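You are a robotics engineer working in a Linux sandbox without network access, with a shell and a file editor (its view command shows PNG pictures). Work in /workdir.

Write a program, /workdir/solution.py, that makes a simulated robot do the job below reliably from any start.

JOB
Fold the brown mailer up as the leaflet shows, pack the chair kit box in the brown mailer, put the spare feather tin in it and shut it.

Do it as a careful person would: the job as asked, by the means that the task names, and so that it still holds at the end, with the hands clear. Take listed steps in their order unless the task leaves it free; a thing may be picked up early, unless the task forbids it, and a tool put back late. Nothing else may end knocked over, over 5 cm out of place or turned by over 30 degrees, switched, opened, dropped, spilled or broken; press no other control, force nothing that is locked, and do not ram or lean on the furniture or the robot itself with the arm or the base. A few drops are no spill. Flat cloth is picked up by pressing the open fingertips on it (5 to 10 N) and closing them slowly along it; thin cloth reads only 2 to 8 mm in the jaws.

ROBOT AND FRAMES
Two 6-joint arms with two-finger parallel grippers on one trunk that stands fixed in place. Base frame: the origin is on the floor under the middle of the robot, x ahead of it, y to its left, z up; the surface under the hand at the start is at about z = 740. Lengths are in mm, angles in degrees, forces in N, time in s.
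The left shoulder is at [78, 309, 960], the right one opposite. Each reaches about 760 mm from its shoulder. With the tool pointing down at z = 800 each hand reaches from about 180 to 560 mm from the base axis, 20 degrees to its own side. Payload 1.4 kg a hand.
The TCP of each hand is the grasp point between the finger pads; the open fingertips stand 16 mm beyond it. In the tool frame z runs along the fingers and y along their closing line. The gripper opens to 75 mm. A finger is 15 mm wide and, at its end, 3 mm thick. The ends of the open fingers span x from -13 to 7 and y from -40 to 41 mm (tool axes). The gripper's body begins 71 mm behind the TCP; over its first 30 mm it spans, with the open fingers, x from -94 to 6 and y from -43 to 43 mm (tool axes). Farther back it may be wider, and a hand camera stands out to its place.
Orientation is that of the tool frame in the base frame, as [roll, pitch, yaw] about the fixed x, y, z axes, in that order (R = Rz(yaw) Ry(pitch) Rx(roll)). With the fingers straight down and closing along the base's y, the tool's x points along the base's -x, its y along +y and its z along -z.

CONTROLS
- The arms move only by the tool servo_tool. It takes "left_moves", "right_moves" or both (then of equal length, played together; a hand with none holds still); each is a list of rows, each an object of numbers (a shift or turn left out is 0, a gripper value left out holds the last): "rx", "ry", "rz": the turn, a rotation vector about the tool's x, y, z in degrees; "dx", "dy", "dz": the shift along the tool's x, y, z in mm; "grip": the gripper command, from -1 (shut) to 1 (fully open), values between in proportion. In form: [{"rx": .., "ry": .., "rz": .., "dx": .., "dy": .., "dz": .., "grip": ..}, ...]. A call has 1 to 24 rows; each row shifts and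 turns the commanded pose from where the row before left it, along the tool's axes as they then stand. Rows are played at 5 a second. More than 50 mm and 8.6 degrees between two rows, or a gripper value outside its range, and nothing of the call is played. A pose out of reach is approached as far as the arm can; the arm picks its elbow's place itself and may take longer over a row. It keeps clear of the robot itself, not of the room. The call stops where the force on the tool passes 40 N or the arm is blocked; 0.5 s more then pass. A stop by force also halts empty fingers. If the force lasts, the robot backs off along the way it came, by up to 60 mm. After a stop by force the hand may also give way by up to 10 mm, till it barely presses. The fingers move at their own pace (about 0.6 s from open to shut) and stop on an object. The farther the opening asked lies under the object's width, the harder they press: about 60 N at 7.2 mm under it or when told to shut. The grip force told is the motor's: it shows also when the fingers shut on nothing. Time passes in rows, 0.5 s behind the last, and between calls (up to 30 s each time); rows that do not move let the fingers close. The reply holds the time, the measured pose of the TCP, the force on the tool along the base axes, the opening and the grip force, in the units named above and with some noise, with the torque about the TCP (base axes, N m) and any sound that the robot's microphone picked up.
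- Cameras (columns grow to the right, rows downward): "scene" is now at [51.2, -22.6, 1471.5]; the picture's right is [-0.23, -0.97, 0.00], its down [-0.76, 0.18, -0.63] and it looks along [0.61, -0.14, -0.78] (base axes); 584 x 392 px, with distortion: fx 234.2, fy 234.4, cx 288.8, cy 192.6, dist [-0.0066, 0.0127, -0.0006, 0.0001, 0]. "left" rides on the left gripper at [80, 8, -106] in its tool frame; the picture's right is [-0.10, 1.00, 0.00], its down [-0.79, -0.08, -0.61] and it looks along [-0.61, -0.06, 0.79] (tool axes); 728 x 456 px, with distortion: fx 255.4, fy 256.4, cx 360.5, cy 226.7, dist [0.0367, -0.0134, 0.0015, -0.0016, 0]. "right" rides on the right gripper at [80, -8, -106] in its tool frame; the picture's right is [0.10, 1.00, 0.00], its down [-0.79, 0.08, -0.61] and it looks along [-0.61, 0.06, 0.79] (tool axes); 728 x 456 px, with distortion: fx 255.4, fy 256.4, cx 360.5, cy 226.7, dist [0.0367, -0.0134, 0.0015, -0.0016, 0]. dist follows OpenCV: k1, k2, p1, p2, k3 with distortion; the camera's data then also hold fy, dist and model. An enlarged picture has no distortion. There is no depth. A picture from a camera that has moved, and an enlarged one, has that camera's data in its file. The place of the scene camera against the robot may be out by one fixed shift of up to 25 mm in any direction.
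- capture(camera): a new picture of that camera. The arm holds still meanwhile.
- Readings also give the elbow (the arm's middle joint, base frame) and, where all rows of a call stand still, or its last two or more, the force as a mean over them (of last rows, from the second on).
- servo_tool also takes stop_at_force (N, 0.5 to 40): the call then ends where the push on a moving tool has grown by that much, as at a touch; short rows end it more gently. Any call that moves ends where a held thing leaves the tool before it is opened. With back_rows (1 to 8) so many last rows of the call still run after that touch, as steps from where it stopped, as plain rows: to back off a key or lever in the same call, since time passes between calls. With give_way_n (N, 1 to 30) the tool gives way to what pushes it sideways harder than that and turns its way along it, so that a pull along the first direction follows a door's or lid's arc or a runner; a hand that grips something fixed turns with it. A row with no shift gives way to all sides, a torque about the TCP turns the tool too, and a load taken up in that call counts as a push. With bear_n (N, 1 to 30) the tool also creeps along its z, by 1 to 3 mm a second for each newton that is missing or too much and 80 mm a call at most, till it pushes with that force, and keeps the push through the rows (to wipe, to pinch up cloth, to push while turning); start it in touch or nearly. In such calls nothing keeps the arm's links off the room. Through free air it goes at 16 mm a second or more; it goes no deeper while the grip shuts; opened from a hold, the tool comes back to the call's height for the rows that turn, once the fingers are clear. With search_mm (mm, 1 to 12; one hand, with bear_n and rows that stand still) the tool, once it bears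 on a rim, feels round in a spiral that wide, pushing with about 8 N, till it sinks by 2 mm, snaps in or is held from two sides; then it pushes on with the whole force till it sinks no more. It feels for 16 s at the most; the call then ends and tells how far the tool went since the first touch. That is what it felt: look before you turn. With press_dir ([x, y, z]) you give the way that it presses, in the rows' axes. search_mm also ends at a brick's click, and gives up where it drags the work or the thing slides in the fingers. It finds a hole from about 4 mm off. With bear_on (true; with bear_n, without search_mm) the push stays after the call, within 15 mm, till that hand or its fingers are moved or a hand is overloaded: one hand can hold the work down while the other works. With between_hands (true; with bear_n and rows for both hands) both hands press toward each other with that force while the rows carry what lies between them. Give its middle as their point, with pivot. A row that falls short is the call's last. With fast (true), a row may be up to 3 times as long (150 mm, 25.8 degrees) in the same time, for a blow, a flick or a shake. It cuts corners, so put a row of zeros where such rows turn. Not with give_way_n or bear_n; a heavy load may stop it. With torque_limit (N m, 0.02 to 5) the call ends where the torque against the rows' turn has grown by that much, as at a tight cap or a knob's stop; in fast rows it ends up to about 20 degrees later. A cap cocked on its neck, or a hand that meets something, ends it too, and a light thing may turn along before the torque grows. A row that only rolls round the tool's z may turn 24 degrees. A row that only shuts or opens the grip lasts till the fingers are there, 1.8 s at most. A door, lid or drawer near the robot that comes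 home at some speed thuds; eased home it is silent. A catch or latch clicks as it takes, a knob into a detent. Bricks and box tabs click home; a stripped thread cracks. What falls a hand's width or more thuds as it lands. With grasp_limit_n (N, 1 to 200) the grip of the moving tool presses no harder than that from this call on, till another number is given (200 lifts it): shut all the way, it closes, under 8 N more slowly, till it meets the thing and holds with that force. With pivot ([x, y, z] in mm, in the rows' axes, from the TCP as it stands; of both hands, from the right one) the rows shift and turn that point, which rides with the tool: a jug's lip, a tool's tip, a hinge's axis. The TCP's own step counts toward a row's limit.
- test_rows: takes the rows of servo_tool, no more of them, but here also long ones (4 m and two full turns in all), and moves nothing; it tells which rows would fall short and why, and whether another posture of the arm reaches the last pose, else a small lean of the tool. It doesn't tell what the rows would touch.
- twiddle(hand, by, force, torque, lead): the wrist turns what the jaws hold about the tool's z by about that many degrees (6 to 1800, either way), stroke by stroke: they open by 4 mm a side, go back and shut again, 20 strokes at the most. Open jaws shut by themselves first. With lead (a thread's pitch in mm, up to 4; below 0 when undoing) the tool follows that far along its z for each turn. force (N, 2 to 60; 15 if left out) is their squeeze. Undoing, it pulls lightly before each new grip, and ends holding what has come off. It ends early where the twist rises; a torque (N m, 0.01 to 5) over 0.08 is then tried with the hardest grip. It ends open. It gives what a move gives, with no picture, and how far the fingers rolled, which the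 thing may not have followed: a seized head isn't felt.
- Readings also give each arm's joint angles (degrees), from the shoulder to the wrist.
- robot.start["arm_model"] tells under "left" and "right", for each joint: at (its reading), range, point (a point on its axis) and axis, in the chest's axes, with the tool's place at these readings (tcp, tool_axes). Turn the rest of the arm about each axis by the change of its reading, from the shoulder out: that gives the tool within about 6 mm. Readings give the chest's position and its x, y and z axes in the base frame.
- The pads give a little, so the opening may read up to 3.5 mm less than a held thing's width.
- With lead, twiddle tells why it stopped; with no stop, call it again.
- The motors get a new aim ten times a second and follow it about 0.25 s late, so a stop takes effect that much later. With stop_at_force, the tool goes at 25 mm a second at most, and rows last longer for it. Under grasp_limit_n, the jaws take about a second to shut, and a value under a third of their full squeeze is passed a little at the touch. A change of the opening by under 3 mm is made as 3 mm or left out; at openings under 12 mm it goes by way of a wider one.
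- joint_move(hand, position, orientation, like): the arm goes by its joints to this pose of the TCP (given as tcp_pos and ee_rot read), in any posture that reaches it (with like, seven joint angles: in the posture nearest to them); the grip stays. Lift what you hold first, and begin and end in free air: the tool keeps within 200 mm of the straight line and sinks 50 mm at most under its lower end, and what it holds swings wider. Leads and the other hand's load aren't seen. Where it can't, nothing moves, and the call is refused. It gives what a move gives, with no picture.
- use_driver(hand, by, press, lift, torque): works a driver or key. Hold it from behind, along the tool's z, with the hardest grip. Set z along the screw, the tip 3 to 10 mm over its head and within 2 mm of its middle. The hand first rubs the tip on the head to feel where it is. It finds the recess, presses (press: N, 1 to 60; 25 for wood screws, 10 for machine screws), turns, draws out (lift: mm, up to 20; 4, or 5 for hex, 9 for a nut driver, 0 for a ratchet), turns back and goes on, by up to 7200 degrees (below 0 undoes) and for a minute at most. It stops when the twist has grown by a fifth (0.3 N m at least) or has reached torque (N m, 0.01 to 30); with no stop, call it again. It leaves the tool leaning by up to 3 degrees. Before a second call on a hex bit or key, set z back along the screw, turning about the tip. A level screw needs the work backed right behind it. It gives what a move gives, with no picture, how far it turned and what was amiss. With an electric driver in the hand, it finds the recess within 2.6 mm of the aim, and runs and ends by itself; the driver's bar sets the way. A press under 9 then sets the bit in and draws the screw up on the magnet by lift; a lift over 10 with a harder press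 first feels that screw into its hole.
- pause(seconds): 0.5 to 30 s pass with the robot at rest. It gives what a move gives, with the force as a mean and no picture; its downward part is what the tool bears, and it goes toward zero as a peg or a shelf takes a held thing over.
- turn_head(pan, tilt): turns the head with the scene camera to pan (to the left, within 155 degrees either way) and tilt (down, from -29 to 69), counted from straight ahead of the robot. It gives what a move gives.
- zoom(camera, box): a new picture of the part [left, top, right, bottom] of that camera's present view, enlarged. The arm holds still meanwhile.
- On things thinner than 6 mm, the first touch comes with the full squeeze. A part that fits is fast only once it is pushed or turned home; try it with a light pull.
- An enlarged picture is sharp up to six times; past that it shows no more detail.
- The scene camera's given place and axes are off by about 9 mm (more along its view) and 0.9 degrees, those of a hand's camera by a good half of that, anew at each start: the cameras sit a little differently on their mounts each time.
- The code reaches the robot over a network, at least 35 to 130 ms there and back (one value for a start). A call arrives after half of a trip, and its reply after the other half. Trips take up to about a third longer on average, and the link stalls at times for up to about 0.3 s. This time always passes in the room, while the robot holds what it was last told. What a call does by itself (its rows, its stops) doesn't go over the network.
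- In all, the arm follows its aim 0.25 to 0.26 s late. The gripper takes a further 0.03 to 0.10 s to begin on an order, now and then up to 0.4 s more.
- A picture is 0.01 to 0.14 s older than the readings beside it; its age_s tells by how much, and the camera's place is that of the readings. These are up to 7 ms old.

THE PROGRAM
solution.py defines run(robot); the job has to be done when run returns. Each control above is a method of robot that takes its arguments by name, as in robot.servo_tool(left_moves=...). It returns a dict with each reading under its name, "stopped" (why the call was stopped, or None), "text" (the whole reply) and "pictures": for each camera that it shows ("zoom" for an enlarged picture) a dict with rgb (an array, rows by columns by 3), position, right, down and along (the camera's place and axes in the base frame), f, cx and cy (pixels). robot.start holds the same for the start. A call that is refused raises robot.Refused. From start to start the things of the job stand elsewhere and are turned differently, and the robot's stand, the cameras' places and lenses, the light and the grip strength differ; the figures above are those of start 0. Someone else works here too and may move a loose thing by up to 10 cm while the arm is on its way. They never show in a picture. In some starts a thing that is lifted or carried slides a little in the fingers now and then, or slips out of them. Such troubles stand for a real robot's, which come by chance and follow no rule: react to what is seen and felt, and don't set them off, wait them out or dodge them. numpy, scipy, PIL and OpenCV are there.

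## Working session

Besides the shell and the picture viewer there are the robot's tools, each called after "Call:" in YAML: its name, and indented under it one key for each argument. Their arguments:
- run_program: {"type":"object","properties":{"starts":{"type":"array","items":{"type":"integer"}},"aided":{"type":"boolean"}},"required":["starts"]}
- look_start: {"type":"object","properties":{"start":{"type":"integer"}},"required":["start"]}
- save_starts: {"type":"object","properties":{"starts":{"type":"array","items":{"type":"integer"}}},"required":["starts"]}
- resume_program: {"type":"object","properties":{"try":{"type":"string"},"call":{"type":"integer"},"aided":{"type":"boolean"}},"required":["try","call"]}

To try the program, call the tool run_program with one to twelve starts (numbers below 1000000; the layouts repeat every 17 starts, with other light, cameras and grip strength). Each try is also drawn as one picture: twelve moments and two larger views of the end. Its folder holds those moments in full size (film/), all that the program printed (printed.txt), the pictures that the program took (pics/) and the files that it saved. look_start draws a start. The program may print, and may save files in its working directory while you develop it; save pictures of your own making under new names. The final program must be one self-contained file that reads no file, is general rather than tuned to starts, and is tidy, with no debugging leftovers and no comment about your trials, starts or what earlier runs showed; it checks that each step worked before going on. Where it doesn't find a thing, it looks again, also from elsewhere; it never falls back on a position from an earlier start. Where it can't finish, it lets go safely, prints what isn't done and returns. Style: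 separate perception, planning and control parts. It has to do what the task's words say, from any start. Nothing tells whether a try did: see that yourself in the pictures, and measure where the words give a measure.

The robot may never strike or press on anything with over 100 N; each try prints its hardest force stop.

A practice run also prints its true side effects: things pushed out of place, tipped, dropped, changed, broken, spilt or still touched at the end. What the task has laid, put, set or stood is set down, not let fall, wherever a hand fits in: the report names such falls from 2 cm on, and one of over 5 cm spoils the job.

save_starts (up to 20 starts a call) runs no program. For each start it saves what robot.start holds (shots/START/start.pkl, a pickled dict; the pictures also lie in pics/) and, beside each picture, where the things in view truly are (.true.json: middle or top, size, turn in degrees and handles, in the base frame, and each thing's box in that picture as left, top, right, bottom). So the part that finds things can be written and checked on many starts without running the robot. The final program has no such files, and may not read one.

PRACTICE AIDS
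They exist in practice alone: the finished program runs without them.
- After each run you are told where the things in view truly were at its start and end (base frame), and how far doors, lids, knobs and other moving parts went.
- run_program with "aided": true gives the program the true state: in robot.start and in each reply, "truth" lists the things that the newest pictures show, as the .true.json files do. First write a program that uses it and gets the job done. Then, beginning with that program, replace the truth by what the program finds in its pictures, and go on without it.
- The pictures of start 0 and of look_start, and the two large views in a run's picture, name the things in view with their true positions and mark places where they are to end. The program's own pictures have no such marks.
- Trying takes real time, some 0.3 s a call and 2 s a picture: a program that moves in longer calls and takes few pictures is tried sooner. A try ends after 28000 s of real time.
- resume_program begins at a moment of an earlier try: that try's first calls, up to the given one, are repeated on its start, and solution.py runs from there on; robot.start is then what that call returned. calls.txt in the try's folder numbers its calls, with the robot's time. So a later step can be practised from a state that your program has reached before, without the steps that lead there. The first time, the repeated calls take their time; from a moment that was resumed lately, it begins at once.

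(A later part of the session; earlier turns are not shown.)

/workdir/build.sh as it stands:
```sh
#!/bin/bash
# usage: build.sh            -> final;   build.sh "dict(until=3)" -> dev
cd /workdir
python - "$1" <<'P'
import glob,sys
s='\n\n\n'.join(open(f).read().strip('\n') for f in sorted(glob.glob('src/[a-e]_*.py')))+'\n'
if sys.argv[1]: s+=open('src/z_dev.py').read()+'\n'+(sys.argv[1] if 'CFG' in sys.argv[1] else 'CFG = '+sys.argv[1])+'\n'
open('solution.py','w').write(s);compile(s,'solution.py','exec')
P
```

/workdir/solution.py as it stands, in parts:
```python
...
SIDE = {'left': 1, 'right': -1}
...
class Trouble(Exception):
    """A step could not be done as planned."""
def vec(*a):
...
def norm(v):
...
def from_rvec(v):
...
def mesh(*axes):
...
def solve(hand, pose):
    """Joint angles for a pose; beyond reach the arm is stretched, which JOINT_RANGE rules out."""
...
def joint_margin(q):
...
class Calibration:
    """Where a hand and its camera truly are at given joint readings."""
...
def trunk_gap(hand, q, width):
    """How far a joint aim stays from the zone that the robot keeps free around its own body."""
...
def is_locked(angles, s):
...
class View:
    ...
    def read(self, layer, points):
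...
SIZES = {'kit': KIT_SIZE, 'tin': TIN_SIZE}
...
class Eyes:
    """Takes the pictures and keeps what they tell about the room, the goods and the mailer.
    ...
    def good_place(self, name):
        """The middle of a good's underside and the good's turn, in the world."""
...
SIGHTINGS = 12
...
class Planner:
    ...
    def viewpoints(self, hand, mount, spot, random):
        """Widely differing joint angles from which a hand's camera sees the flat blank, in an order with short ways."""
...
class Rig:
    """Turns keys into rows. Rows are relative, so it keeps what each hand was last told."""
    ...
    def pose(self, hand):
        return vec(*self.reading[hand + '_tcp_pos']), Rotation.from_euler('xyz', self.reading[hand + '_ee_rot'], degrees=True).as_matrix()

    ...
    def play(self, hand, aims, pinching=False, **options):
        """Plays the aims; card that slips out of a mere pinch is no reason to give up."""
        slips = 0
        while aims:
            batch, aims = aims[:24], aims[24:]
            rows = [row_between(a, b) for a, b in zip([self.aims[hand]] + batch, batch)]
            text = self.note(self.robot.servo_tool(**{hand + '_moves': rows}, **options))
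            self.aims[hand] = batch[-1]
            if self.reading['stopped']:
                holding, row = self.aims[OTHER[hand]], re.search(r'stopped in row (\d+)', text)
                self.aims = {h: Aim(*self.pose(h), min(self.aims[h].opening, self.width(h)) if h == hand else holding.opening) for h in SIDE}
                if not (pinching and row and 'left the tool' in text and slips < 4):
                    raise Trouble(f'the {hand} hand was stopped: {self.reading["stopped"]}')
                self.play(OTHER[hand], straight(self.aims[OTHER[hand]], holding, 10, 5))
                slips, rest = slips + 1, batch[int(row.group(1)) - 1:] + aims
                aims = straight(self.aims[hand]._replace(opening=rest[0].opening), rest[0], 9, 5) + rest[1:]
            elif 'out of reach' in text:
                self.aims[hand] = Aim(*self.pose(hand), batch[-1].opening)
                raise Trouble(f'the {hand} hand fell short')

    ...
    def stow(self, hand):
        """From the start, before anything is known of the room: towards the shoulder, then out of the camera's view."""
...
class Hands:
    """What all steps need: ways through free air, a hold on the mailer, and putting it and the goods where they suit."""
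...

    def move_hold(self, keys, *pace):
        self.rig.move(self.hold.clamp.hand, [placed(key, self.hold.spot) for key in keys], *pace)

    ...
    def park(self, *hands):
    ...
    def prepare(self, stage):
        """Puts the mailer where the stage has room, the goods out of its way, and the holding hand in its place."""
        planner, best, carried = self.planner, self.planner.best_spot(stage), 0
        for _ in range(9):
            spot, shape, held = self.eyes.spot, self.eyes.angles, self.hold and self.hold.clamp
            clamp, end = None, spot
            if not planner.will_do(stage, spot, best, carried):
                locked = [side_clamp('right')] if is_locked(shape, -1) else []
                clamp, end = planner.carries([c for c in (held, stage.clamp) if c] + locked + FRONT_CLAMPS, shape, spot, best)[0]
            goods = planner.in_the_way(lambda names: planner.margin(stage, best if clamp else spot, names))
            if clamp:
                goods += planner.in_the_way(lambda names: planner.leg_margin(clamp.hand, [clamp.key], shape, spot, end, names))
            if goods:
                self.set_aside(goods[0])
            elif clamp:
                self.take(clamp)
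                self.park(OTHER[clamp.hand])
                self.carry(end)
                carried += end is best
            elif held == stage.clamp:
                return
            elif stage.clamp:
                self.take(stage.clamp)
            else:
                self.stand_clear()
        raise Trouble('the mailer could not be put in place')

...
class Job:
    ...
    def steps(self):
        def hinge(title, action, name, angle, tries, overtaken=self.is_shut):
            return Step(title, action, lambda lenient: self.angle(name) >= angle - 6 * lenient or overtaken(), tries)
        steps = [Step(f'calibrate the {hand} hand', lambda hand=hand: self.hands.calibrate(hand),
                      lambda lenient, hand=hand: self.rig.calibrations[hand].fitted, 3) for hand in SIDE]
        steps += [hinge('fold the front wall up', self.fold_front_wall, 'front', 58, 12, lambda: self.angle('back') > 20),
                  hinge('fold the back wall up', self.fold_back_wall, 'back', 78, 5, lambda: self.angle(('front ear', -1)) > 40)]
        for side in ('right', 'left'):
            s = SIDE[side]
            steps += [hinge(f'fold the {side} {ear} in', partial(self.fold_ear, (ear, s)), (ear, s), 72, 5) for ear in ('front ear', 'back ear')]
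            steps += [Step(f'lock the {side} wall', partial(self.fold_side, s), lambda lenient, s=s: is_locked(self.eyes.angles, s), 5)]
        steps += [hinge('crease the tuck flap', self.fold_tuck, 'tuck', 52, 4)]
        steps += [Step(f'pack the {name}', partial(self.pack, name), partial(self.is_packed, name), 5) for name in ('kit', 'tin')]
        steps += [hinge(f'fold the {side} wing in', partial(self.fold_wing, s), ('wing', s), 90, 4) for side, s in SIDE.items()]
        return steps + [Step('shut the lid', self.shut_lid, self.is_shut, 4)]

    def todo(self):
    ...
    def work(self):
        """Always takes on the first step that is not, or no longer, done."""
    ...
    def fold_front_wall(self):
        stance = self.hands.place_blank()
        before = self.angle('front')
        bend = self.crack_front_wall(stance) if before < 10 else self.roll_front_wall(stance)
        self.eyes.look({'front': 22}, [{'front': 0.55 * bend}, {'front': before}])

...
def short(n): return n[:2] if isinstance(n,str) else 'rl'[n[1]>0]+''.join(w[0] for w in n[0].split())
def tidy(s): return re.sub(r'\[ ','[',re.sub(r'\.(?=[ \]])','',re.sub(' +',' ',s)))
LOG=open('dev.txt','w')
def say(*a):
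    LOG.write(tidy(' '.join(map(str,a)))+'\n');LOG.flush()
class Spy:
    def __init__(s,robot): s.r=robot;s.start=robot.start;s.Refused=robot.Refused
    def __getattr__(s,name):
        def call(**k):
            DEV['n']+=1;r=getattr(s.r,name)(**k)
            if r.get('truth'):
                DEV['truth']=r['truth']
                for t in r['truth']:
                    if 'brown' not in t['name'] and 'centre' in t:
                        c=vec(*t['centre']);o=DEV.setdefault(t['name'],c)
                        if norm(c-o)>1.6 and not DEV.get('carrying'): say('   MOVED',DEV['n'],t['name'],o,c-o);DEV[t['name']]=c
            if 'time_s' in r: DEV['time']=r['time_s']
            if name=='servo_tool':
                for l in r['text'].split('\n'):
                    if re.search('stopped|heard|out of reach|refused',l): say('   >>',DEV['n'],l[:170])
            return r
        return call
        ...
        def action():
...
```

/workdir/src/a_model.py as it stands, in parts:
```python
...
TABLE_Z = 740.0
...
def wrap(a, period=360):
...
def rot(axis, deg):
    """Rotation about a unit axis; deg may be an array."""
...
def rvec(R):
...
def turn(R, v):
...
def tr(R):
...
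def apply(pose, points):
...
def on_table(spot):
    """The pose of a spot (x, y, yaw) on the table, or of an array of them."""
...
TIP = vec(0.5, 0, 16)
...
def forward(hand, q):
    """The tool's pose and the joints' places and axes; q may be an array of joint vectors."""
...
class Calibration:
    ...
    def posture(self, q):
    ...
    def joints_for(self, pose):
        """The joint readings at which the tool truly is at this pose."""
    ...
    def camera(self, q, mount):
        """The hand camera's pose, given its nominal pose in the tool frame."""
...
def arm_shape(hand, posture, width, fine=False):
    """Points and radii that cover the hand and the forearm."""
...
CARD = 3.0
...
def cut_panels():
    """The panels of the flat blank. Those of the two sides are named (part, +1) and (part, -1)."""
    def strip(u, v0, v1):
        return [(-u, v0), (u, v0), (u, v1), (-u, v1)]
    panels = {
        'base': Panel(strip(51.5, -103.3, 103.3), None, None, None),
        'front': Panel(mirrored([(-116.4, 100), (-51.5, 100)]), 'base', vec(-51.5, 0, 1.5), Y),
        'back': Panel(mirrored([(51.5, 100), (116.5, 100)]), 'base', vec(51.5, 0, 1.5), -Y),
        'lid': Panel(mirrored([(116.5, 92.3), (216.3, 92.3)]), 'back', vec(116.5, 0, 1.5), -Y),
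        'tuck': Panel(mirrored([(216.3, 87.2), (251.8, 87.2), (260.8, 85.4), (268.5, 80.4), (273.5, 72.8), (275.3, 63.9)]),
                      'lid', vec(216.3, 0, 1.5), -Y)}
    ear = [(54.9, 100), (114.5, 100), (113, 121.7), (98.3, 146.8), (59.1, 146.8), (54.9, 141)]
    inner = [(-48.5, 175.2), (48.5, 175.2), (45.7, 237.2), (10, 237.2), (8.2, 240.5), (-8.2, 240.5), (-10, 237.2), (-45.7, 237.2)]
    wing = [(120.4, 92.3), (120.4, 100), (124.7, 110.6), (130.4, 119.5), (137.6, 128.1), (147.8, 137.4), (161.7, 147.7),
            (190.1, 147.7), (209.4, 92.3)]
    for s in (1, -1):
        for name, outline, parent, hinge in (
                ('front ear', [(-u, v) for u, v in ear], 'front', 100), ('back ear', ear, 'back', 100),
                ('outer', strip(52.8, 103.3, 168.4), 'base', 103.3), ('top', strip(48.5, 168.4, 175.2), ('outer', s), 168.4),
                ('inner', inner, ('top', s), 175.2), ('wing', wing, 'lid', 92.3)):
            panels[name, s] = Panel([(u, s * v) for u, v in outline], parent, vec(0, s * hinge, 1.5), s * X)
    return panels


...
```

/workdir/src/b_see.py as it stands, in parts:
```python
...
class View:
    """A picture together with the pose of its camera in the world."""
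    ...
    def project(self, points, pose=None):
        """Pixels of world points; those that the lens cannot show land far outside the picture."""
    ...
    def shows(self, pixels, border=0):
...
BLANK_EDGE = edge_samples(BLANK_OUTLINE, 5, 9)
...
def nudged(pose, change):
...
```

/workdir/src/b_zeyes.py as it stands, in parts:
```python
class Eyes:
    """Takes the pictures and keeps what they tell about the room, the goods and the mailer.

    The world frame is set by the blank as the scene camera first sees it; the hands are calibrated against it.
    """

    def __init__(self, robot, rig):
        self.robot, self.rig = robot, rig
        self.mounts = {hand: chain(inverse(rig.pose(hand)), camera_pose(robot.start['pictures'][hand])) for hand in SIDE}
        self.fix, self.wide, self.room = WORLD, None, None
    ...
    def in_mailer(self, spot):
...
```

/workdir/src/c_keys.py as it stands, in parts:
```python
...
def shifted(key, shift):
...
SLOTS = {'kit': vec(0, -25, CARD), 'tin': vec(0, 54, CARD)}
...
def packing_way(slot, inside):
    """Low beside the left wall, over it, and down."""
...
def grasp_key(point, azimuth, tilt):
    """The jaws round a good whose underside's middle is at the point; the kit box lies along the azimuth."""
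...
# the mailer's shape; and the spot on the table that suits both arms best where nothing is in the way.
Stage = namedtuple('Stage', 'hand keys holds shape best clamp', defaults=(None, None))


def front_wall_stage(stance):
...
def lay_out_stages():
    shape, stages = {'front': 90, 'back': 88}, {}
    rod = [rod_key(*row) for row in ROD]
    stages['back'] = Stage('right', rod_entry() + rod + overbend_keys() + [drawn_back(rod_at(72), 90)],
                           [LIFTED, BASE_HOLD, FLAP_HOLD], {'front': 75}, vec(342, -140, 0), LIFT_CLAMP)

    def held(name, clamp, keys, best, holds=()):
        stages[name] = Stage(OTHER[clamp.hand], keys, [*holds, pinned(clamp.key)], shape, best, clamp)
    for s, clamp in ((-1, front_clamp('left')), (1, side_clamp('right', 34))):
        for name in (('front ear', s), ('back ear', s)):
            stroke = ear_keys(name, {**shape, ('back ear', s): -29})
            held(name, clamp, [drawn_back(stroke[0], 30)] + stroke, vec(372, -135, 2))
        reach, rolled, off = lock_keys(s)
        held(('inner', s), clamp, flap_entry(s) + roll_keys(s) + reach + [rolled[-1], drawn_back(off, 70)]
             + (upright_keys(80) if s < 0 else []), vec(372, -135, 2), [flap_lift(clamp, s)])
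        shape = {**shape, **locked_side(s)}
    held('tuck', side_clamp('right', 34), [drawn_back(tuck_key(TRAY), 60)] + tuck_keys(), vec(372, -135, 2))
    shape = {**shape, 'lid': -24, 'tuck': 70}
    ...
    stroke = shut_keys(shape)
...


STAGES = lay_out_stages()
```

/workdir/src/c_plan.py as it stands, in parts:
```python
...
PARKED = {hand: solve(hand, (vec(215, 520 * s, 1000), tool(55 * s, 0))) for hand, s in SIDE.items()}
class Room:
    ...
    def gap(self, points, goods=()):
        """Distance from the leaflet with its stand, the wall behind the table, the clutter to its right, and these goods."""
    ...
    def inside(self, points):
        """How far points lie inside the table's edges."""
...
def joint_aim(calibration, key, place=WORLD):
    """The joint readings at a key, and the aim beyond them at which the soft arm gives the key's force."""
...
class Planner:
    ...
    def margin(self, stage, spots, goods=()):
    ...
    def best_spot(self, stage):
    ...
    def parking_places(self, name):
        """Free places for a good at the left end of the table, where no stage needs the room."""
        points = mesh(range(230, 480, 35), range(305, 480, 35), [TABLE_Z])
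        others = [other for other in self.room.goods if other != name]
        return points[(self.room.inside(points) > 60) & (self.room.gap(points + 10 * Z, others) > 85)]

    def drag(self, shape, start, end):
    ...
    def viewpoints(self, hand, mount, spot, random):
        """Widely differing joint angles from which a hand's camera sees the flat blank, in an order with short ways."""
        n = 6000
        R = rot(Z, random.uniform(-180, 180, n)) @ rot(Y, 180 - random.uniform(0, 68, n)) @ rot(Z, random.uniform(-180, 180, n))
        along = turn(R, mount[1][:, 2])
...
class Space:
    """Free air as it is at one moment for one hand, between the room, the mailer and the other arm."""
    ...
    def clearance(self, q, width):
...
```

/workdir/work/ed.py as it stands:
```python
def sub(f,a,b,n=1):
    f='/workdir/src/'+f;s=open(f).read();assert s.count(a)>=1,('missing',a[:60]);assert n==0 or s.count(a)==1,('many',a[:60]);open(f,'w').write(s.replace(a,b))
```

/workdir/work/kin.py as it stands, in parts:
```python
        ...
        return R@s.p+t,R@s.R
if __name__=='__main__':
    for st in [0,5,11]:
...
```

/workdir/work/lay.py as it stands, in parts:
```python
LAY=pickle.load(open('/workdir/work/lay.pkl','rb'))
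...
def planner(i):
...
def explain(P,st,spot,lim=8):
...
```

```bash
cd /workdir; ./build.sh; cat > work/mock.py <<'P'
import pickle,sys,time,traceback
exec(open('/workdir/work/final_copy.py').read())
np.set_printoptions(precision=0,suppress=True,linewidth=180)
exec(open('/workdir/work/lay.py').read())
class Ref(Exception): pass
class Mock:
    Refused=Ref
    def __init__(s,start):
        s.start=start;s.pose={h:(vec(*start[h+'_tcp_pos']),Rotation.from_euler('xyz',start[h+'_ee_rot'],degrees=True).as_matrix()) for h in SIDE};s.w={h:75 for h in SIDE};s.t=0;s.n=0
    def reply(s):
        r=dict(text='',stopped=None);s.n+=1
        for h in SIDE: r[h+'_tcp_pos']=s.pose[h][0];r[h+'_ee_rot']=Rotation.from_matrix(s.pose[h][1]).as_euler('xyz',degrees=True);r[h+'_width']=s.w[h]
        return r
    def pause(s,seconds): s.t+=seconds;return s.reply()
    def servo_tool(s,**k):
        for h in SIDE:
            for r in k.get(h+'_moves',[]):
                d,rv=vec(r['dx'],r['dy'],r['dz']),vec(r['rx'],r['ry'],r['rz'])
                assert norm(d)<=50 and norm(rv)<=8.6,(norm(d),norm(rv))
                p,R=s.pose[h];s.pose[h]=p+R@d,R@from_rvec(rv);s.w[h]=(r['grip']+1)*37.5;s.t+=.2
                q=solve(h,s.pose[h]);m=joint_margin(q);g=trunk_gap(h,q,s.w[h])
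                if m<0 or g<-3:
                    fr=[f.name for f in traceback.extract_stack() if f.name not in('play','move','grip','move_hold','travel','go','go_to','servo_tool')][-1]
                    BAD[fr,h]=np.minimum(BAD.get((fr,h),[99,99]),[m,g])
        s.t+=.6;return s.reply()
_grip=Rig.grip
def grip(s,hand,openings,**k):
    w=_grip(s,hand,openings,**k);who=traceback.extract_stack()[-2].name
    if openings[-1]==0: return {'crack_front_wall':62,'take':3,'fold_tuck':3,'pick_up':44.5}.get(who,w)
    return w
Rig.grip=grip
REST={'front':None}
def look(s,loose=None,guesses=({},),reach=12):
    s.angles={**s.angles,**guesses[0]};s.robot.t+=1
    who=traceback.extract_stack()[-2].name
    if who=='fold_back_wall': s.angles.update(back=93,front=60)
Eyes.look=look
def goods(s,names):
    for n in names:
        spot=s.room.goods[n];u,v,_=s.in_mailer(spot)
        if is_locked(s.angles,1) and abs(u)<45 and abs(v)<90: s.packed[n]=s.in_mailer(spot);del s.room.goods[n]
    return []
Eyes.look_at_goods=goods
Eyes.hand_view=lambda s,h:(None,None)
Eyes.good_near=lambda s,v,n,p,r: vec(*p[:2],s.good_place(n)[1])
def calibrate(s,h):
    for q in s.planner.viewpoints(h,s.eyes.mounts[h],s.eyes.spot,s.random)[:SIGHTINGS]: s.go(h,q,75)
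    s.park(h);s.rig.calibrations[h]=Calibration(h,Calibration.USUAL+0)
Hands.calibrate=calibrate
for _n in ('take','carry','set_aside'):
    def _wrap(f,n):
        def g(s,*a): OUT.append({'take':'T','carry':'C%s'%(np.array(a[0]).round() if n=='carry' else ''),'set_aside':'ASIDE-%s'%(a[0],)}[n]);return f(s,*a)
        return g
    setattr(Hands,_n,_wrap(getattr(Hands,_n),_n))
def go(i,tweak=None):
    global BAD,OUT
    BAD={};OUT=[];L=LAY[i];r=Mock(pickle.load(open('/workdir/shots/%d/start.pkl'%i,'rb')));job=Job(r);t0=time.time()
    for h in SIDE: job.rig.stow(h)
    e=job.eyes;e.spot=np.array(L['spot'] if 'spot' in L else L['blank'],float);e.room=planner(i).room;job.hands=Hands(job.rig,e)
    if tweak: tweak(job)
    titles=[s.title for s in job.steps()]
    def attempt(st):
        OUT.append(str(titles.index(st.title)));job.tries[st.title]+=1;st.action()
    job.attempt=attempt
    try: job.work()
    except Trouble as t: OUT.append('TROUBLE %s %s'%(t,[f.name for f in traceback.extract_tb(t.__traceback__)][3:]))
    print(i,re.sub(r'\.(?=[ \]])','',re.sub(' +',' ',' '.join(OUT))),'| todo',len(job.todo()),'t=%.0f n=%d cpu %.0f'%(r.t,r.n,time.time()-t0),BAD or '',flush=True)
if __name__=='__main__':
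    for i in map(int,sys.argv[1:]): go(i)
P
cp solution.py work/final_copy.py; cd work; python -c "
import pickle;print(pickle.load(open('lay.pkl','rb'))[0])"; export OMP_NUM_THREADS=1 OPENBLAS_NUM_THREADS=1; timeout 500 python mock.py 0 2
```

```text
{'blank': array([ 408., -193.,  -10.]), 'leaflet': array([616., 230.,   2.]), 'table': array([ 305., -605.]), 'kit': array([512., 184., -18.]), 'tin': array([347.,  88.,   0.])}
0 0 1 2 2 2 2 3 ASIDE-tin T C[ 342 -140 0] 4 T C[ 372 -135 2] 5 T C[ 361 -131 -3] 6 7 T C[ 372 -135 2] T 8 9 10 11 T C[355 -90 31] 12 13 T C[352 -68 17] 14 T 15 | todo 0 t=676 n=224 cpu 15 
2 0 1 2 2 2 2 3 T 4 T C[ 372 -135 2] 5 T C[ 361 -131 -3] 6 7 T C[ 372 -135 2] T 8 T C[ 336 -170 16] 9 ASIDE-kit T C[ 372 -135 2] 10 11 T C[355 -90 31] 12 13 T C[352 -68 17] 14 T 15 | todo 0 t=715 n=236 cpu 16 
```

```bash
cd /workdir/work; export OMP_NUM_THREADS=1 OPENBLAS_NUM_THREADS=1; (timeout 560 python mock.py 1 3 4 5 6 7 8 > m_a.txt 2>&1 &) ; timeout 560 python mock.py 9 10 11 12 13 14 15 16 > m_b.txt 2>&1; sleep 5; cat m_a.txt m_b.txt
```

```text
1 0 1 2 2 2 2 3 T C[ 430 -226 -50] T C[ 342 -140 0] T 4 ASIDE-tin T C[ 372 -135 2] 5 T C[ 361 -131 -3] 6 7 T C[ 372 -135 2] T 8 T C[ 369 -136 7] 9 T C[ 372 -135 2] 10 11 T C[355 -90 31] 12 13 T C[352 -68 17] 14 T 15 | todo 0 t=713 n=231 cpu 19 
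3 0 1 2 2 2 2 3 T C[ 342 -140 0] 4 T C[ 372 -135 2] 5 T C[ 361 -131 -3] 6 7 T C[ 367 -136 4] T 8 T C[ 330 -197 16] 9 T C[ 372 -135 2] 10 11 T C[355 -90 31] 12 13 T C[352 -68 17] 14 T 15 | todo 0 t=675 n=217 cpu 17 
9 0 1 2 2 2 2 3 ASIDE-tin T C[ 342 -140 0] 4 T C[ 372 -135 2] 5 T C[ 361 -131 -3] 6 7 ASIDE-kit T C[ 372 -135 2] 8 T C[ 372 -136 7] 9 10 11 T C[355 -90 31] 12 13 T C[352 -68 17] 14 T 15 | todo 0 t=707 n=230 cpu 17 
10 0 1 2 2 2 2 3 ASIDE-tin T C[ 342 -140 0] T 4 T C[ 372 -135 2] 5 T C[ 361 -131 -3] 6 7 ASIDE-kit T C[ 372 -135 2] 8 T C[ 367 -136 4] 9 10 11 T C[355 -90 31] 12 13 T C[352 -68 17] 14 T 15 | todo 0 t=720 n=235 cpu 16 
Traceback (most recent call last):
  File "/workdir/work/mock.py", line 69, in <module>
    for i in map(int,sys.argv[1:]): go(i)
                                    ~~^^^
  File "/workdir/work/mock.py", line 65, in go
    try: job.work()
         ~~~~~~~~^^
  File "<string>", line 1877, in work
  File "/workdir/work/mock.py", line 63, in attempt
    OUT.append(str(titles.index(st.title)));job.tries[st.title]+=1;st.action()
                                                                   ~~~~~~~~~^^
  File "<string>", line 1989, in fold_side
  File "<string>", line 1728, in prepare
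  File "/workdir/work/mock.py", line 52, in g
    def g(s,*a): OUT.append({'take':'T','carry':'C%s'%(np.array(a[0]).round() if n=='carry' else ''),'set_aside':'ASIDE-%s'%(a[0],)}[n]);return f(s,*a)
                                                                                                                                                ~^^^^^^
  File "<string>", line 1802, in set_aside
  File "<string>", line 1792, in transfer
  File "<string>", line 1776, in pick_up
  File "<string>", line 1495, in carry
ValueError: matmul: Input operand 1 has a mismatch in its core dimension 0, with gufunc signature (n?,k),(k,m?)->(n?,m?) (size 3 is different from 0)
```

```bash
cd /workdir/work; export OMP_NUM_THREADS=1 OPENBLAS_NUM_THREADS=1; timeout 560 python mock.py 12 13 14 15 16 > m_b.txt 2>&1; sed -n 3,20p m_a.txt | grep -v '^ '; cat m_b.txt | grep -v '^ '; python -c "
import pickle,numpy as np;L=pickle.load(open('lay.pkl','rb'))
for i in range(17): print(i,L[i]['leaflet'],L[i]['table'])"
```

```text
4 0 1 2 2 2 2 3 ASIDE-kit T C[ 342 -140 0] 4 T C[ 372 -135 2] 5 T C[ 361 -131 -3] 6 7 T C[ 372 -135 2] T 8 T C[ 350 -136 16] 9 T C[ 372 -135 2] 10 11 T C[355 -90 31] 12 13 T C[352 -68 17] 14 T 15 | todo 0 t=683 n=224 cpu 15 
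5 0 1 2 2 2 2 3 T C[ 342 -140 0] 4 T C[ 372 -135 2] 5 T C[ 361 -131 -3] 6 7 T C[ 372 -135 2] T 8 ASIDE-tin T C[ 347 -141 16] 9 ASIDE-kit T C[ 372 -135 2] 10 11 T C[355 -90 31] 12 13 T C[352 -68 17] 14 T 15 | todo 0 t=748 n=249 cpu 18 
6 0 TROUBLE the left hand cannot look at the blank ['<lambda>', 'calibrate', 'viewpoints'] | todo 16 t=7 n=4 cpu 0 
7 0 1 2 2 2 2 3 T C[ 342 -140 0] 4 T C[ 372 -135 2] 5 T C[ 361 -131 -3] 6 7 T C[ 372 -135 2] T 8 T C[ 367 -136 4] 9 10 11 T C[355 -90 31] 12 13 T C[352 -68 17] 14 T 15 | todo 0 t=664 n=215 cpu 13 
8 0 1 2 2 2 2 3 ASIDE-tin T C[ 342 -140 0] T 4 T C[ 372 -135 2] 5 T C[ 361 -131 -3] 6 7 T C[ 372 -135 2] T 8 T C[ 367 -136 4] 9 10 11 T C[355 -90 31] 12 13 T C[352 -68 17] 14 T 15 | todo 0 t=718 n=233 cpu 16 
12 0 1 2 2 2 2 3 ASIDE-tin T C[ 323 -197 -7] T 4 T C[ 372 -135 2] 5 T C[ 347 -136 -5] 6 T C[ 339 -136 5] 7 T C[ 352 -136 7] T 8 T C[ 325 -334 11] 9 T C[ 372 -135 2] 10 11 T C[355 -90 31] 12 13 T C[352 -68 17] 14 T 15 | todo 0 t=751 n=241 cpu 19 
13 0 1 2 2 2 2 3 T C[ 342 -140 0] T 4 T C[ 372 -135 2] 5 T C[ 361 -131 -3] 6 7 T C[ 372 -135 2] T 8 T C[ 369 -136 14] 9 ASIDE-kit ASIDE-tin T C[ 372 -135 2] 10 11 T C[355 -90 31] 12 13 T C[352 -68 17] 14 T 15 | todo 0 t=773 n=251 cpu 18 
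14 0 1 2 2 2 2 3 T C[ 342 -140 0] 4 T C[ 372 -135 2] 5 T C[ 361 -131 -3] 6 7 T C[ 372 -135 2] T 8 T C[ 344 -170 18] 9 T C[ 372 -135 2] 10 11 T C[355 -90 31] 12 13 T C[352 -68 17] 14 T 15 | todo 0 t=674 n=222 cpu 14 
15 0 1 2 2 2 2 3 T C[ 317 -197 -5] T 4 T C[ 367 -136 2] 5 T C[ 347 -136 -5] 6 T C[ 339 -136 5] 7 T C[ 366 -151 14] T 8 T C[ 339 -324 13] 9 ASIDE-kit T C[ 377 -136 7] 10 11 T C[355 -90 31] 12 13 T C[352 -68 17] 14 T 15 | todo 0 t=769 n=251 cpu 22 
Traceback (most recent call last):
ValueError: matmul: Input operand 1 has a mismatch in its core dimension 0, with gufunc signature (n?,k),(k,m?)->(n?,m?) (size 3 is different from 0)
0 [616. 230.   2.] [ 305. -605.]
1 [580. 204.  -4.] [ 255. -655.]
2 [488. 194.  -1.] [ 160. -655.]
3 [474. 284.  -2.] [ 155. -555.]
4 [488. 238.   5.] [ 155. -605.]
5 [498. 348.  -2.] [ 160. -510.]
6 [590. 148.   4.] [ 255. -705.]
7 [594. 330.   0.] [ 255. -505.]
8 [600. 234.  -1.] [ 255. -605.]
9 [576. 262.   0.] [ 255. -605.]
10 [596. 202.  -2.] [ 255. -660.]
11 [442. 158.   1.] [ 105. -705.]
12 [446. 172.   0.] [ 105. -655.]
13 [646. 454. -16.] [ 210. -555.]
14 [674. 144. -18.] [ 155. -510.]
15 [432. 218.   1.] [ 105. -655.]
16 [478.  58.  -8.] [ 205. -650.]
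```

```bash
cd /workdir/work; export OMP_NUM_THREADS=1 OPENBLAS_NUM_THREADS=1; cat > t2.py <<'P'
exec(open('mock.py').read().replace("__name__=='__main__'","0"))
mounts=None
for i in range(17):
    r=Mock(pickle.load(open('/workdir/shots/%d/start.pkl'%i,'rb')));job=Job(r);P=planner(i);o=[]
    for h in SIDE:
        for dy in (0,):
            try:
                q=np.array(P.viewpoints(h,job.eyes.mounts[h],LAY[i]['blank']+[0,dy,0],np.random.default_rng(0))[:12]);o.append(str(np.ptp(q,axis=0)))
            except Trouble: o.append('--')
    print(i,LAY[i]['blank'],*o)
P
timeout 500 python t2.py; cat > t3.py <<'P'
exec(open('mock.py').read().replace("__name__=='__main__'","0"))
for i in (11,16):
    try: go(i)
    except Exception as e: print(OUT)
P
timeout 300 python t3.py
```

```text
0 [ 408. -193.  -10.] [ 51.  47.  79. 104. 123. 210.] [ 88.  62.  86.  81. 132. 215.]
1 [ 457. -191.  -66.] [ 35.  38.  80. 101. 112. 208.] [105.  74. 100.  68. 124. 198.]
2 [ 306. -139.   -9.] [ 62.  56. 100. 111. 119. 208.] [ 88.  67.  70.  69. 112. 212.]
3 [ 274. -166.    5.] [ 52.  55.  99. 112. 101. 202.] [113.  88.  71.  56. 116. 208.]
4 [ 349. -184.  -22.] [ 48.  54.  80. 103. 102. 196.] [101.  86.  91.  58. 128. 209.]
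5 [333. -86. -14.] [ 64.  67. 101. 110. 115. 213.] [ 84.  57.  87.  85. 114. 216.]
6 [ 439. -318.  -22.] -- [ 72.  56.  97.  92. 106. 207.]
7 [408. -96.   1.] [ 59.  65. 102. 117. 116. 211.] [ 93.  64.  96.  72. 125. 212.]
8 [ 416. -217.   32.] [ 50.  52.  79. 104. 127. 204.] [108.  61.  96.  93. 130. 214.]
9 [ 445. -173.   -7.] [ 39.  49.  79. 109.  93. 210.] [ 97.  69.  92.  82. 127. 211.]
10 [ 395. -289.   14.] [ 45.  29.  61.  86. 118. 198.] [111.  91.  88.  68. 122. 209.]
11 [ 262. -310.    3.] [ 42.  41.  91. 103. 101. 206.] [140.  67.  70.  47.  97. 210.]
12 [ 329. -244.   -1.] [ 35.  54.  69.  96. 105. 208.] [117.  61.  73.  71. 121. 212.]
13 [ 357. -107.   48.] [ 62.  67. 106.  93. 110. 213.] [101.  52.  83.  73. 117. 211.]
14 [326. -97.  -5.] [ 60.  71. 111. 115. 127. 203.] [ 85.  59.  96.  84. 106. 213.]
15 [ 264. -251.   23.] [ 44.  58. 111. 116.  99. 211.] [120.  67.  63.  44. 114. 205.]
16 [ 348. -336.   44.] [ 39.  38.  86. 100. 101. 203.] [100.  84.  82.  68. 119. 216.]
['0', '1', '2', '2', '2', '2', '3', 'ASIDE-tin', 'T', 'C[ 317. -202.   -7.]', 'T', '4', 'T', 'C[ 372. -135.    2.]', '5', 'T', 'C[ 347. -136.   -5.]', '6', 'T', 'C[ 339. -136.    5.]', '7', 'T', 'C[ 358. -141.    9.]', 'T', '8', 'T', 'C[ 316. -346.    9.]', '9', 'ASIDE-kit']
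['0', '1', '2', '2', '2', '2', '3', 'ASIDE-tin', 'T', 'C[ 342. -168.   -7.]', 'T', '4', 'ASIDE-kit']
```

```bash
cd /workdir/work; export OMP_NUM_THREADS=1 OPENBLAS_NUM_THREADS=1; cat > t2.py <<'P'
exec(open('mock.py').read().replace("__name__=='__main__'","0"))
np.set_printoptions(precision=1)
def sigma(h,qs,job,spot):
    pic=job.robot_start['pictures'][h];mount=job.eyes.mounts[h];C=Calibration(h);W=[];ns=[]
    pts,nrm=apply(on_table(spot),BLANK_EDGE[0]+CARD*Z),BLANK_EDGE[1]@rot(Z,spot[2]).T
    for q in qs:
        pose=C.camera(q,mount);v=View(pic,pose);px=v.project(pts);al=v.project(pts+np.cross(Z,nrm))-px;ac=np.c_[-al[:,1],al[:,0]]/(norm(al)[:,None]+1e-9);g=v.shows(px,8)&(np.arange(len(px))%3>0)&~((px[:,1]>330)&(np.abs(px[:,0]-360)<220))
        J=np.array([((v.project(pts[g],nudged(pose,e*.01))-px[g])*ac[g]).sum(1)/.01 for e in np.eye(6)]).T;ns.append(g.sum())
        W.append(np.linalg.cholesky(np.linalg.inv(np.linalg.inv(J.T@J+1e-4*np.eye(6))*.64+np.diag([.35]*3+[.1]*3)**2)).T)
    W=np.array(W);p,R=C.camera(qs,mount)
    model=lambda x: Calibration(h,Calibration.USUAL+x.reshape(5,6)*Calibration.SPREAD)
    def mis(x):
        s=model(x).camera(qs,mount);return np.r_[turn(W,np.c_[s[0]-p,rvec(s[1]@tr(R))]).ravel(),x]
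    J=np.array([mis(e*.01)/.01 for e in np.eye(30)]).T;cov=np.linalg.inv(J.T@J)
    work=np.array([joint_aim(C,k,on_table(st.best))[0] for st in STAGES.values() for k in (st.keys if st.hand==h else st.holds)])
    tip=lambda c:(lambda P:P.p+P.R@TIP)(c.posture(work))
    G=np.array([(tip(model(e*.01))-tip(C))/.01 for e in np.eye(30)]);var=np.einsum('ina,ij,jna->n',G,cov,G)
    return 'rms %.2f max %.2f pts %d-%d'%(np.sqrt(var.mean()),np.sqrt(var.max()),min(ns),np.median(ns))
def views(self, hand, mount, spot, random,far,pull):
        n = 12000
        R = rot(Z, random.uniform(-180, 180, n)) @ rot(Y, 180 - random.uniform(0, 68, n)) @ rot(Z, random.uniform(-180, 180, n))
        along = turn(R, mount[1][:, 2])
        target = apply(on_table(spot), random.uniform([-10, -90, 0], [120, 90, 0], (n, 3)))
        off=on_table(vec(350,-130,0))[0]-on_table(spot)[0]
        target=target+pull*off
        p = target - along * random.uniform(230, far, (n, 1)) - R @ mount[0]
        q = self.calibrations[hand].joints_for((p, R))
        q = q[(along[:, 2] < -0.6) & (joint_margin(q) > 10) & (q[:, 2] < 150) & (p[:, 0] > 240) & (p[:, 2] < 1000)]
        points, radii = arm_shape(hand, self.calibrations[hand].posture(q), 75)
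        clear = (np.minimum(self.room.gap(points) - 60, points[..., 2] - TABLE_Z - 85) - radii).min(-1)
        q = q[(clear > 0) & (trunk_gap(hand, q, 75) > 20) & ((points[..., 1] * SIDE[hand] - radii).min(-1) > -420)]
        chosen = [PARKED[hand]]
        for _ in range(SIGHTINGS):
            chosen.append(q[norm((q[:, None] - chosen) * [1.5, 1.5, 1.5, 1, 1, 0.6]).min(1).argmax()])
        return np.array(chosen[1:]),len(q)
for i in (2,0,1,6,10,11,12,15,16):
    r=Mock(pickle.load(open('/workdir/shots/%d/start.pkl'%i,'rb')));job=Job(r);job.robot_start=r.start;P=planner(i)
    for h in SIDE:
        o=[]
        for far,pull in ((380,0),(380,.5),(430,.6)):
            q,n=views(P,h,job.eyes.mounts[h],LAY[i]['blank'],np.random.default_rng(0),far,pull);o.append('n%d %s'%(n,sigma(h,q,job,LAY[i]['blank'])))
        print(i,h[0],' | '.join(o))
P
timeout 500 python t2.py
```

```text
2 l n620 rms 0.98 max 1.51 pts 103-154 | n614 rms 0.90 max 1.38 pts 120-146 | n592 rms 0.92 max 1.38 pts 126-172
2 r n1476 rms 0.89 max 1.12 pts 129-170 | n1549 rms 0.87 max 1.07 pts 116-160 | n1411 rms 0.86 max 1.12 pts 135-150
0 l n245 rms 0.92 max 1.40 pts 136-166 | n401 rms 1.15 max 1.68 pts 145-173 | n494 rms 1.02 max 1.46 pts 127-188
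0 r n1605 rms 0.87 max 1.20 pts 117-137 | n1628 rms 0.85 max 1.11 pts 113-171 | n1527 rms 0.87 max 1.13 pts 112-190
1 l n127 rms 1.16 max 1.74 pts 132-154 | n267 rms 1.09 max 1.60 pts 144-172 | n338 rms 1.14 max 1.67 pts 121-164
1 r n1573 rms 0.81 max 1.09 pts 104-164 | n1668 rms 0.76 max 0.96 pts 114-172 | n1527 rms 0.80 max 0.99 pts 132-197
6 l n31 rms 1.43 max 2.07 pts 144-173 | n174 rms 1.28 max 1.90 pts 130-179 | n274 rms 1.29 max 1.86 pts 150-185
6 r n1533 rms 0.87 max 1.13 pts 121-147 | n1696 rms 0.85 max 1.16 pts 102-149 | n1577 rms 0.83 max 1.11 pts 101-134
10 l n122 rms 0.99 max 1.56 pts 150-168 | n336 rms 0.90 max 1.39 pts 130-179 | n437 rms 0.91 max 1.50 pts 135-183
10 r n1738 rms 0.92 max 1.21 pts 116-150 | n1694 rms 0.82 max 1.03 pts 102-161 | n1562 rms 0.86 max 1.07 pts 95-157
11 l n103 rms 1.05 max 1.78 pts 131-162 | n302 rms 0.92 max 1.46 pts 114-168 | n368 rms 1.08 max 1.71 pts 127-154
11 r n1182 rms 0.86 max 1.12 pts 120-142 | n1505 rms 0.86 max 1.09 pts 97-152 | n1347 rms 1.03 max 1.39 pts 84-138
12 l n224 rms 0.99 max 1.49 pts 116-161 | n359 rms 1.03 max 1.53 pts 124-168 | n411 rms 1.02 max 1.53 pts 130-158
12 r n1634 rms 0.90 max 1.16 pts 111-156 | n1594 rms 0.87 max 1.13 pts 104-152 | n1408 rms 0.93 max 1.15 pts 107-174
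15 l n256 rms 1.03 max 1.72 pts 134-156 | n525 rms 0.93 max 1.44 pts 110-154 | n542 rms 0.92 max 1.39 pts 128-169
15 r n1188 rms 0.79 max 0.99 pts 127-154 | n1467 rms 0.84 max 1.06 pts 109-139 | n1319 rms 0.95 max 1.24 pts 111-134
16 l n115 rms 1.07 max 1.72 pts 130-174 | n401 rms 0.94 max 1.48 pts 118-180 | n516 rms 0.91 max 1.38 pts 141-190
16 r n1685 rms 0.79 max 0.98 pts 116-141 | n1633 rms 0.87 max 1.12 pts 114-164 | n1431 rms 0.89 max 1.13 pts 108-129
```

```bash
cd /workdir/work; export OMP_NUM_THREADS=1 OPENBLAS_NUM_THREADS=1; cat > t3.py <<'P'
exec(open('mock.py').read().replace("__name__=='__main__'","0"))
P=planner(11);st=STAGES['inner',1];b=P.best_spot(st);print(b,P.margin(st,b),P.margin(st,b,['kit']),P.room.goods,P.room.leaflet,P.room.table)
explain(P,st,b)
st=STAGES['back ear',1];b=P.best_spot(st);print(b,P.margin(st,b),P.margin(st,b,['kit']));explain(P,st,b)
explain(P,st,st.best)
for i in (2,3,4,5,12,13,14,15):
  P=planner(i);print(i,[(P.best_spot(s),P.margin(s,P.best_spot(s))[0].round()) for s in (STAGES['back ear',1],STAGES['inner',1])])
P
timeout 300 python t3.py
```

```text
[ 372. -135.    2.] [10.] [-20.] {'kit': array([355., 214., 178.]), 'tin': array([349., -26.,   0.])} [442. 158.   1.] [ 105. -705.]
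 card 13
  left 17 [  3. 111.  13.] -6 j4 43/43 trunk 43 room 65 low 51(5) card 24(5)
[ 316. -346.    9.] [10.] [10.]
 card 109
 card 13
  left 0 [ 91. 139.  44.] -104 j3 23/23 trunk 231 room -92 low 73(14) card 99(8)
  left 1 [ 83. 117.  25.] -111 j3 25/25 trunk 223 room -99 low 55(14) card 72(8)
  left 2 [ 52. 136.  26.] -102 j5 35/34 trunk 181 room -90 low 55(14) card 69(8)
  left 3 [ 34. 131.  26.] -48 j5 36/34 trunk 141 room -36 low 52(14) card 56(8)
  left 4 [ 20. 117.  26.] -23 j5 39/38 trunk 111 room -11 low 47(14) card 44(8)
  left 5 [17. 97. 26.] -13 j5 44/44 trunk 101 room -1 low 43(14) card 35(8)
  left 6 [21. 83. 28.] -4 j4 36/35 trunk 94 room 8 low 41(14) card 31(8)
  left 7 [29. 73. 30.] 4 j4 29/28 trunk 94 room 16 low 40(14) card 30(8)
2 [(array([ 336., -170.,   16.]), np.float64(10.0)), (array([ 372., -135.,    2.]), np.float64(10.0))]
3 [(array([ 330., -197.,   16.]), np.float64(10.0)), (array([ 372., -135.,    2.]), np.float64(10.0))]
4 [(array([ 350., -136.,   16.]), np.float64(10.0)), (array([ 372., -135.,    2.]), np.float64(10.0))]
5 [(array([ 347., -141.,   16.]), np.float64(10.0)), (array([ 372., -135.,    2.]), np.float64(10.0))]
12 [(array([ 325., -334.,   11.]), np.float64(10.0)), (array([ 372., -135.,    2.]), np.float64(10.0))]
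13 [(array([ 369., -136.,   14.]), np.float64(10.0)), (array([ 372., -135.,    2.]), np.float64(10.0))]
14 [(array([ 344., -170.,   18.]), np.float64(10.0)), (array([ 372., -135.,    2.]), np.float64(10.0))]
15 [(array([ 339., -324.,   13.]), np.float64(10.0)), (array([ 377., -136.,    7.]), np.float64(10.0))]
```

```bash
cd /workdir; python - <<'P'
exec(open('work/ed.py').read())
sub('c_plan.py','''        """Free places for a good at the left end of the table, where no stage needs the room."""
        points = mesh(range(230, 480, 35), range(305, 480, 35), [TABLE_Z])
        others = [other for other in self.room.goods if other != name]
        return points[(self.room.inside(points) > 60) & (self.room.gap(points + 10 * Z, others) > 85)]
''','''        """The free places for a good that lie farthest from where the folding is done."""
        points, radius = mesh(range(230, 440, 25), range(200, 400, 25), [TABLE_Z]), norm(SIZES[name][:2]) / 2
        others = [other for other in self.room.goods if other != name]
        points = points[(self.room.inside(points) > radius) & (self.room.gap(points + 10 * Z, others) > radius + 25)]
        if not len(points):
            raise Trouble(f'there is no free place for the {name}')
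        return points[np.argsort(-norm(points - on_table(WORK_SPOT)[0]))[:10]]
''')
sub('c_plan.py','''        n = 6000
''','''        n = 8000
''')
sub('c_plan.py','''        target = apply(on_table(spot), random.uniform([-10, -90, 0], [120, 90, 0], (n, 3)))
        p = target - along * random.uniform(230, 380, (n, 1)) - R @ mount[0]''','''        target = apply(on_table(spot + (WORK_SPOT - spot) * [0.5, 0.5, 0]), random.uniform([-10, -90, 0], [120, 90, 0], (n, 3)))
        p = target - along * random.uniform(230, 390, (n, 1)) - R @ mount[0]''')
s=open('src/c_keys.py').read()
s=s.replace("vec(372, -135, 2)","WORK_SPOT").replace("defaults=(None, None))\n","defaults=(None, None))\nWORK_SPOT = vec(372, -135, 2)\n")
open('src/c_keys.py','w').write(s)
P
./build.sh; cp solution.py work/final_copy.py; cd work;  export OMP_NUM_THREADS=1 OPENBLAS_NUM_THREADS=1
sed -i "s/def g(s,\*a): OUT.append({/def g(s,*a):\n            r=f(s,*a);OUT.append({/; s/'set_aside':'ASIDE-%s'%(a\[0\],)}\[n\]);return f(s,\*a)/'set_aside':'ASIDE-%s%s'%(a[0],s.eyes.room.goods[a[0]] if n=='set_aside' else '')}[n]);return r/" mock.py
(timeout 560 python mock.py 0 1 2 4 5 6 > m_a.txt 2>&1 &) ; timeout 560 python mock.py 9 10 11 12 13 15 16 > m_b.txt 2>&1; sleep 3; cat m_a.txt m_b.txt | sed -E 's/T C\[ 372 -135 2\]/W/g; s/ 10 11 T C\[355 -90 31\] 12 13 T C\[352 -68 17\] 14 T 15/ ../'
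```

```text
0 0 1 2 2 2 2 3 ASIDE-tin[405 325 180] T C[ 342 -140 0] 4 W 5 T C[ 361 -131 -3] 6 7 W T 8 9 .. | todo 0 t=676 n=225 cpu 17 
1 0 1 2 2 2 2 3 T C[ 430 -226 -50] T C[ 342 -140 0] T 4 ASIDE-tin[430 350 180] W 5 T C[ 361 -131 -3] 6 7 W T 8 T C[ 369 -136 7] 9 W .. | todo 0 t=710 n=230 cpu 21 
2 0 1 2 2 2 2 3 T 4 W 5 T C[ 361 -131 -3] 6 7 W T 8 T C[ 336 -170 16] 9 ASIDE-kit[ 380 375 -131] W 10 11 T C[355 -90 31] TROUBLE no way was found to carry the kit ['pack', 'transfer', 'pick_up', 'carry'] | todo 5 t=542 n=176 cpu 15 
4 0 1 2 2 2 2 3 ASIDE-kit[280 350 150] T C[ 342 -140 0] 4 W 5 T C[ 361 -131 -3] 6 7 W T 8 T C[ 350 -136 16] 9 W .. | todo 0 t=682 n=222 cpu 20 
5 0 1 2 2 2 2 3 T C[ 342 -140 0] 4 W 5 T C[ 361 -131 -3] 6 7 W T 8 ASIDE-tin[ 230 350 -150] T C[ 347 -141 16] 9 ASIDE-kit[405 300 153] W .. | todo 0 t=743 n=249 cpu 21 
6 0 1 2 2 2 2 3 ASIDE-tin[430 325 90] T C[ 339 -146 -5] T 4 W 5 T C[ 361 -131 -3] 6 7 W T 8 T C[ 367 -136 4] 9 ASIDE-kit[380 200 158] ASIDE-kit[380 200 158] ASIDE-kit[380 200 158] ASIDE-kit[380 200 158] ASIDE-kit[380 200 158] ASIDE-kit[380 200 158] ASIDE-kit[380 200 158] ASIDE-kit[380 200 158] ASIDE-kit[380 200 158] TROUBLE the mailer could not be put in place ['fold_side', 'prepare'] | todo 7 t=620 n=225 cpu 21 
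9 0 1 2 2 2 2 3 ASIDE-tin[305 350 180] T C[ 342 -140 0] 4 W 5 T C[ 361 -131 -3] 6 7 ASIDE-kit[430 225 117] W 8 T C[ 372 -136 7] 9 ASIDE-kit[430 225 117] ASIDE-kit[430 225 117] ASIDE-kit[430 225 117] ASIDE-kit[430 225 117] ASIDE-kit[430 225 117] ASIDE-kit[430 225 117] ASIDE-kit[430 225 117] ASIDE-kit[430 225 117] ASIDE-kit[430 225 117] TROUBLE the mailer could not be put in place ['fold_side', 'prepare'] | todo 7 t=630 n=228 cpu 19 
10 0 1 2 2 2 2 3 ASIDE-tin[405 350 180] T C[ 342 -140 0] T 4 W 5 T C[ 361 -131 -3] 6 7 ASIDE-kit[430 200 144] W 8 T C[ 367 -136 4] 9 ASIDE-kit[430 200 144] ASIDE-kit[430 200 144] ASIDE-kit[430 200 144] ASIDE-kit[430 200 144] ASIDE-kit[430 200 144] ASIDE-kit[430 200 144] ASIDE-kit[430 200 144] ASIDE-kit[430 200 144] ASIDE-kit[430 200 144] TROUBLE the mailer could not be put in place ['fold_side', 'prepare'] | todo 7 t=640 n=233 cpu 20 
11 0 1 2 2 2 2 3 ASIDE-tin[305 325 180] T C[ 317 -202 -7] T 4 W 5 T C[ 347 -136 -5] 6 T C[ 339 -136 5] 7 T C[ 358 -141 9] T 8 T C[ 316 -346 9] 9 ASIDE-kit[330 200 178] ASIDE-kit[330 200 178] ASIDE-kit[330 200 178] ASIDE-kit[330 200 178] ASIDE-kit[330 200 178] ASIDE-kit[330 200 178] ASIDE-kit[330 200 178] ASIDE-kit[330 200 178] ASIDE-kit[330 200 178] TROUBLE the mailer could not be put in place ['fold_side', 'prepare'] | todo 7 t=642 n=235 cpu 23 
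12 0 1 2 2 2 2 3 ASIDE-tin[280 350 180] T C[ 323 -197 -7] T 4 W 5 T C[ 347 -136 -5] 6 T C[ 339 -136 5] 7 T C[ 352 -136 7] T 8 T C[ 325 -334 11] 9 W .. | todo 0 t=741 n=237 cpu 25 
13 0 1 2 2 2 2 3 T C[ 342 -140 0] T 4 W 5 T C[ 361 -131 -3] 6 7 W T 8 T C[ 369 -136 14] 9 ASIDE-kit[430 350 113] ASIDE-tin[280 325 180] W .. | todo 0 t=772 n=249 cpu 22 
15 0 1 2 2 2 2 3 T C[ 317 -197 -5] T 4 T C[ 367 -136 2] 5 T C[ 347 -136 -5] 6 T C[ 339 -136 5] 7 T C[ 366 -151 14] T 8 T C[ 339 -324 13] 9 ASIDE-kit[330 350 108] T C[ 377 -136 7] .. | todo 0 t=772 n=250 cpu 23 
16 0 1 2 2 2 2 3 ASIDE-tin[280 350 150] T C[ 342 -168 -7] T 4 ASIDE-kit[430 275 137] W 5 T C[ 361 -131 -3] 6 7 W T 8 T C[ 361 -141 14] 9 ASIDE-kit[430 275 137] ASIDE-kit[430 275 137] ASIDE-kit[430 275 137] ASIDE-kit[430 275 137] ASIDE-kit[430 275 137] ASIDE-kit[430 275 137] ASIDE-kit[430 275 137] ASIDE-kit[430 275 137] ASIDE-kit[430 275 137] TROUBLE the mailer could not be put in place ['fold_side', 'prepare'] | todo 7 t=646 n=236 cpu 21 
```

```bash
cd /workdir/work; export OMP_NUM_THREADS=1 OPENBLAS_NUM_THREADS=1; cat > t3.py <<'P'
exec(open('mock.py').read().replace("__name__=='__main__'","0"))
P=planner(2);spot=vec(355,-90,31);shape=STAGES['pack'].shape
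other=arm_shape('right',forward('right',PARKED['right']),75,True)
S=Space(P,'left',spot,shape,other,[])
way=apply(on_table(spot),packing_way(SLOTS['kit'],False));print(way)
start=vec(380,375,740)
for tilt in (0,15,28):
  for az in (-131,49):
    spin=wrap(-59-az)
    low=[grasp_key(start + 30 * Z + (way[0] - start - 30 * Z) * t, az + spin * t, tilt) for t in np.linspace(0, 1, 8)]
    keys=[shifted(grasp_key(start,az,tilt),70*Z),grasp_key(start,az,tilt)]+low+[grasp_key(p,-59,tilt) for p in way[1:]]
    q=np.array([joint_aim(S.calibration,k)[0] for k in keys]);print(tilt,az,joint_margin(q),S.clearance(q,55),trunk_gap('left',q,55))
P
timeout 300 python t3.py
```

```text
[[ 241.   81.  775.]
 [ 251.   63.  832.]
 [ 368. -111.  832.]
 [ 368. -111.  741.]]
0 -131 [-21. -21. -21.  -2.  18.  35.  37.  40.  45.  50.  38. -13. -13.] [ 41. -29.   1.   2.   2.   3.  -1. -31. -31. -14. -15. -26. -34.] [120. 118. 118. 106.  97.  91.  87.  67.  48.  31.  55. 142. 140.]
0 49 [ 40.  54.  48.  51.  49.  45.  43.  44.  46.  50.  38. -13. -13.] [ 37. -29.   1.   2.   2.   3.   4. -32. -34. -14. -15. -26. -34.] [167. 141. 149. 119.  94.  77.  65.  59.  57.  31.  55. 142. 140.]
15 -131 [-28. -28. -28. -11.   8.  28.  31.  29.  30.  33.  44.  24.  35.] [ 40. -30.  -0.   0.   1.   2.   2. -13. -23.  -2.  -2. -35. -34.] [139. 130. 130. 116. 104.  95.  87.  64.  43.  23.  50. 158. 135.]
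15 49 [49. 44. 45. 38. 32. 29. 27. 27. 29. 33. 44. 24. 35.] [ 40. -30.  -0.   0.   1.   2.   2. -12. -17.  -2.  -2. -35. -34.] [135. 118. 121.  84.  54.  35.  24.  21.  22.  23.  50. 158. 135.]
28 -131 [-34. -34. -34. -19.  -2.  18.  27.  21.  18.  19.  30.  54.  61.] [ 38. -32.  -2.  -1.  -0.   1.   1.   2.  -9.   2.  17. -36. -35.] [157. 144. 146. 129. 114. 101.  87.  62.  38.  -2.  44. 139. 124.]
28 49 [37. 32. 33. 25. 19. 15. 13. 13. 15. 19. 30. 54. 61.] [ 38. -32.  -2.  -1.  -0.   1.  -7. -10.  -7.   2.  17. -36. -35.] [111. 104. 104.  61.  27.   2. -11. -14. -11.  -2.  44. 139. 124.]
```

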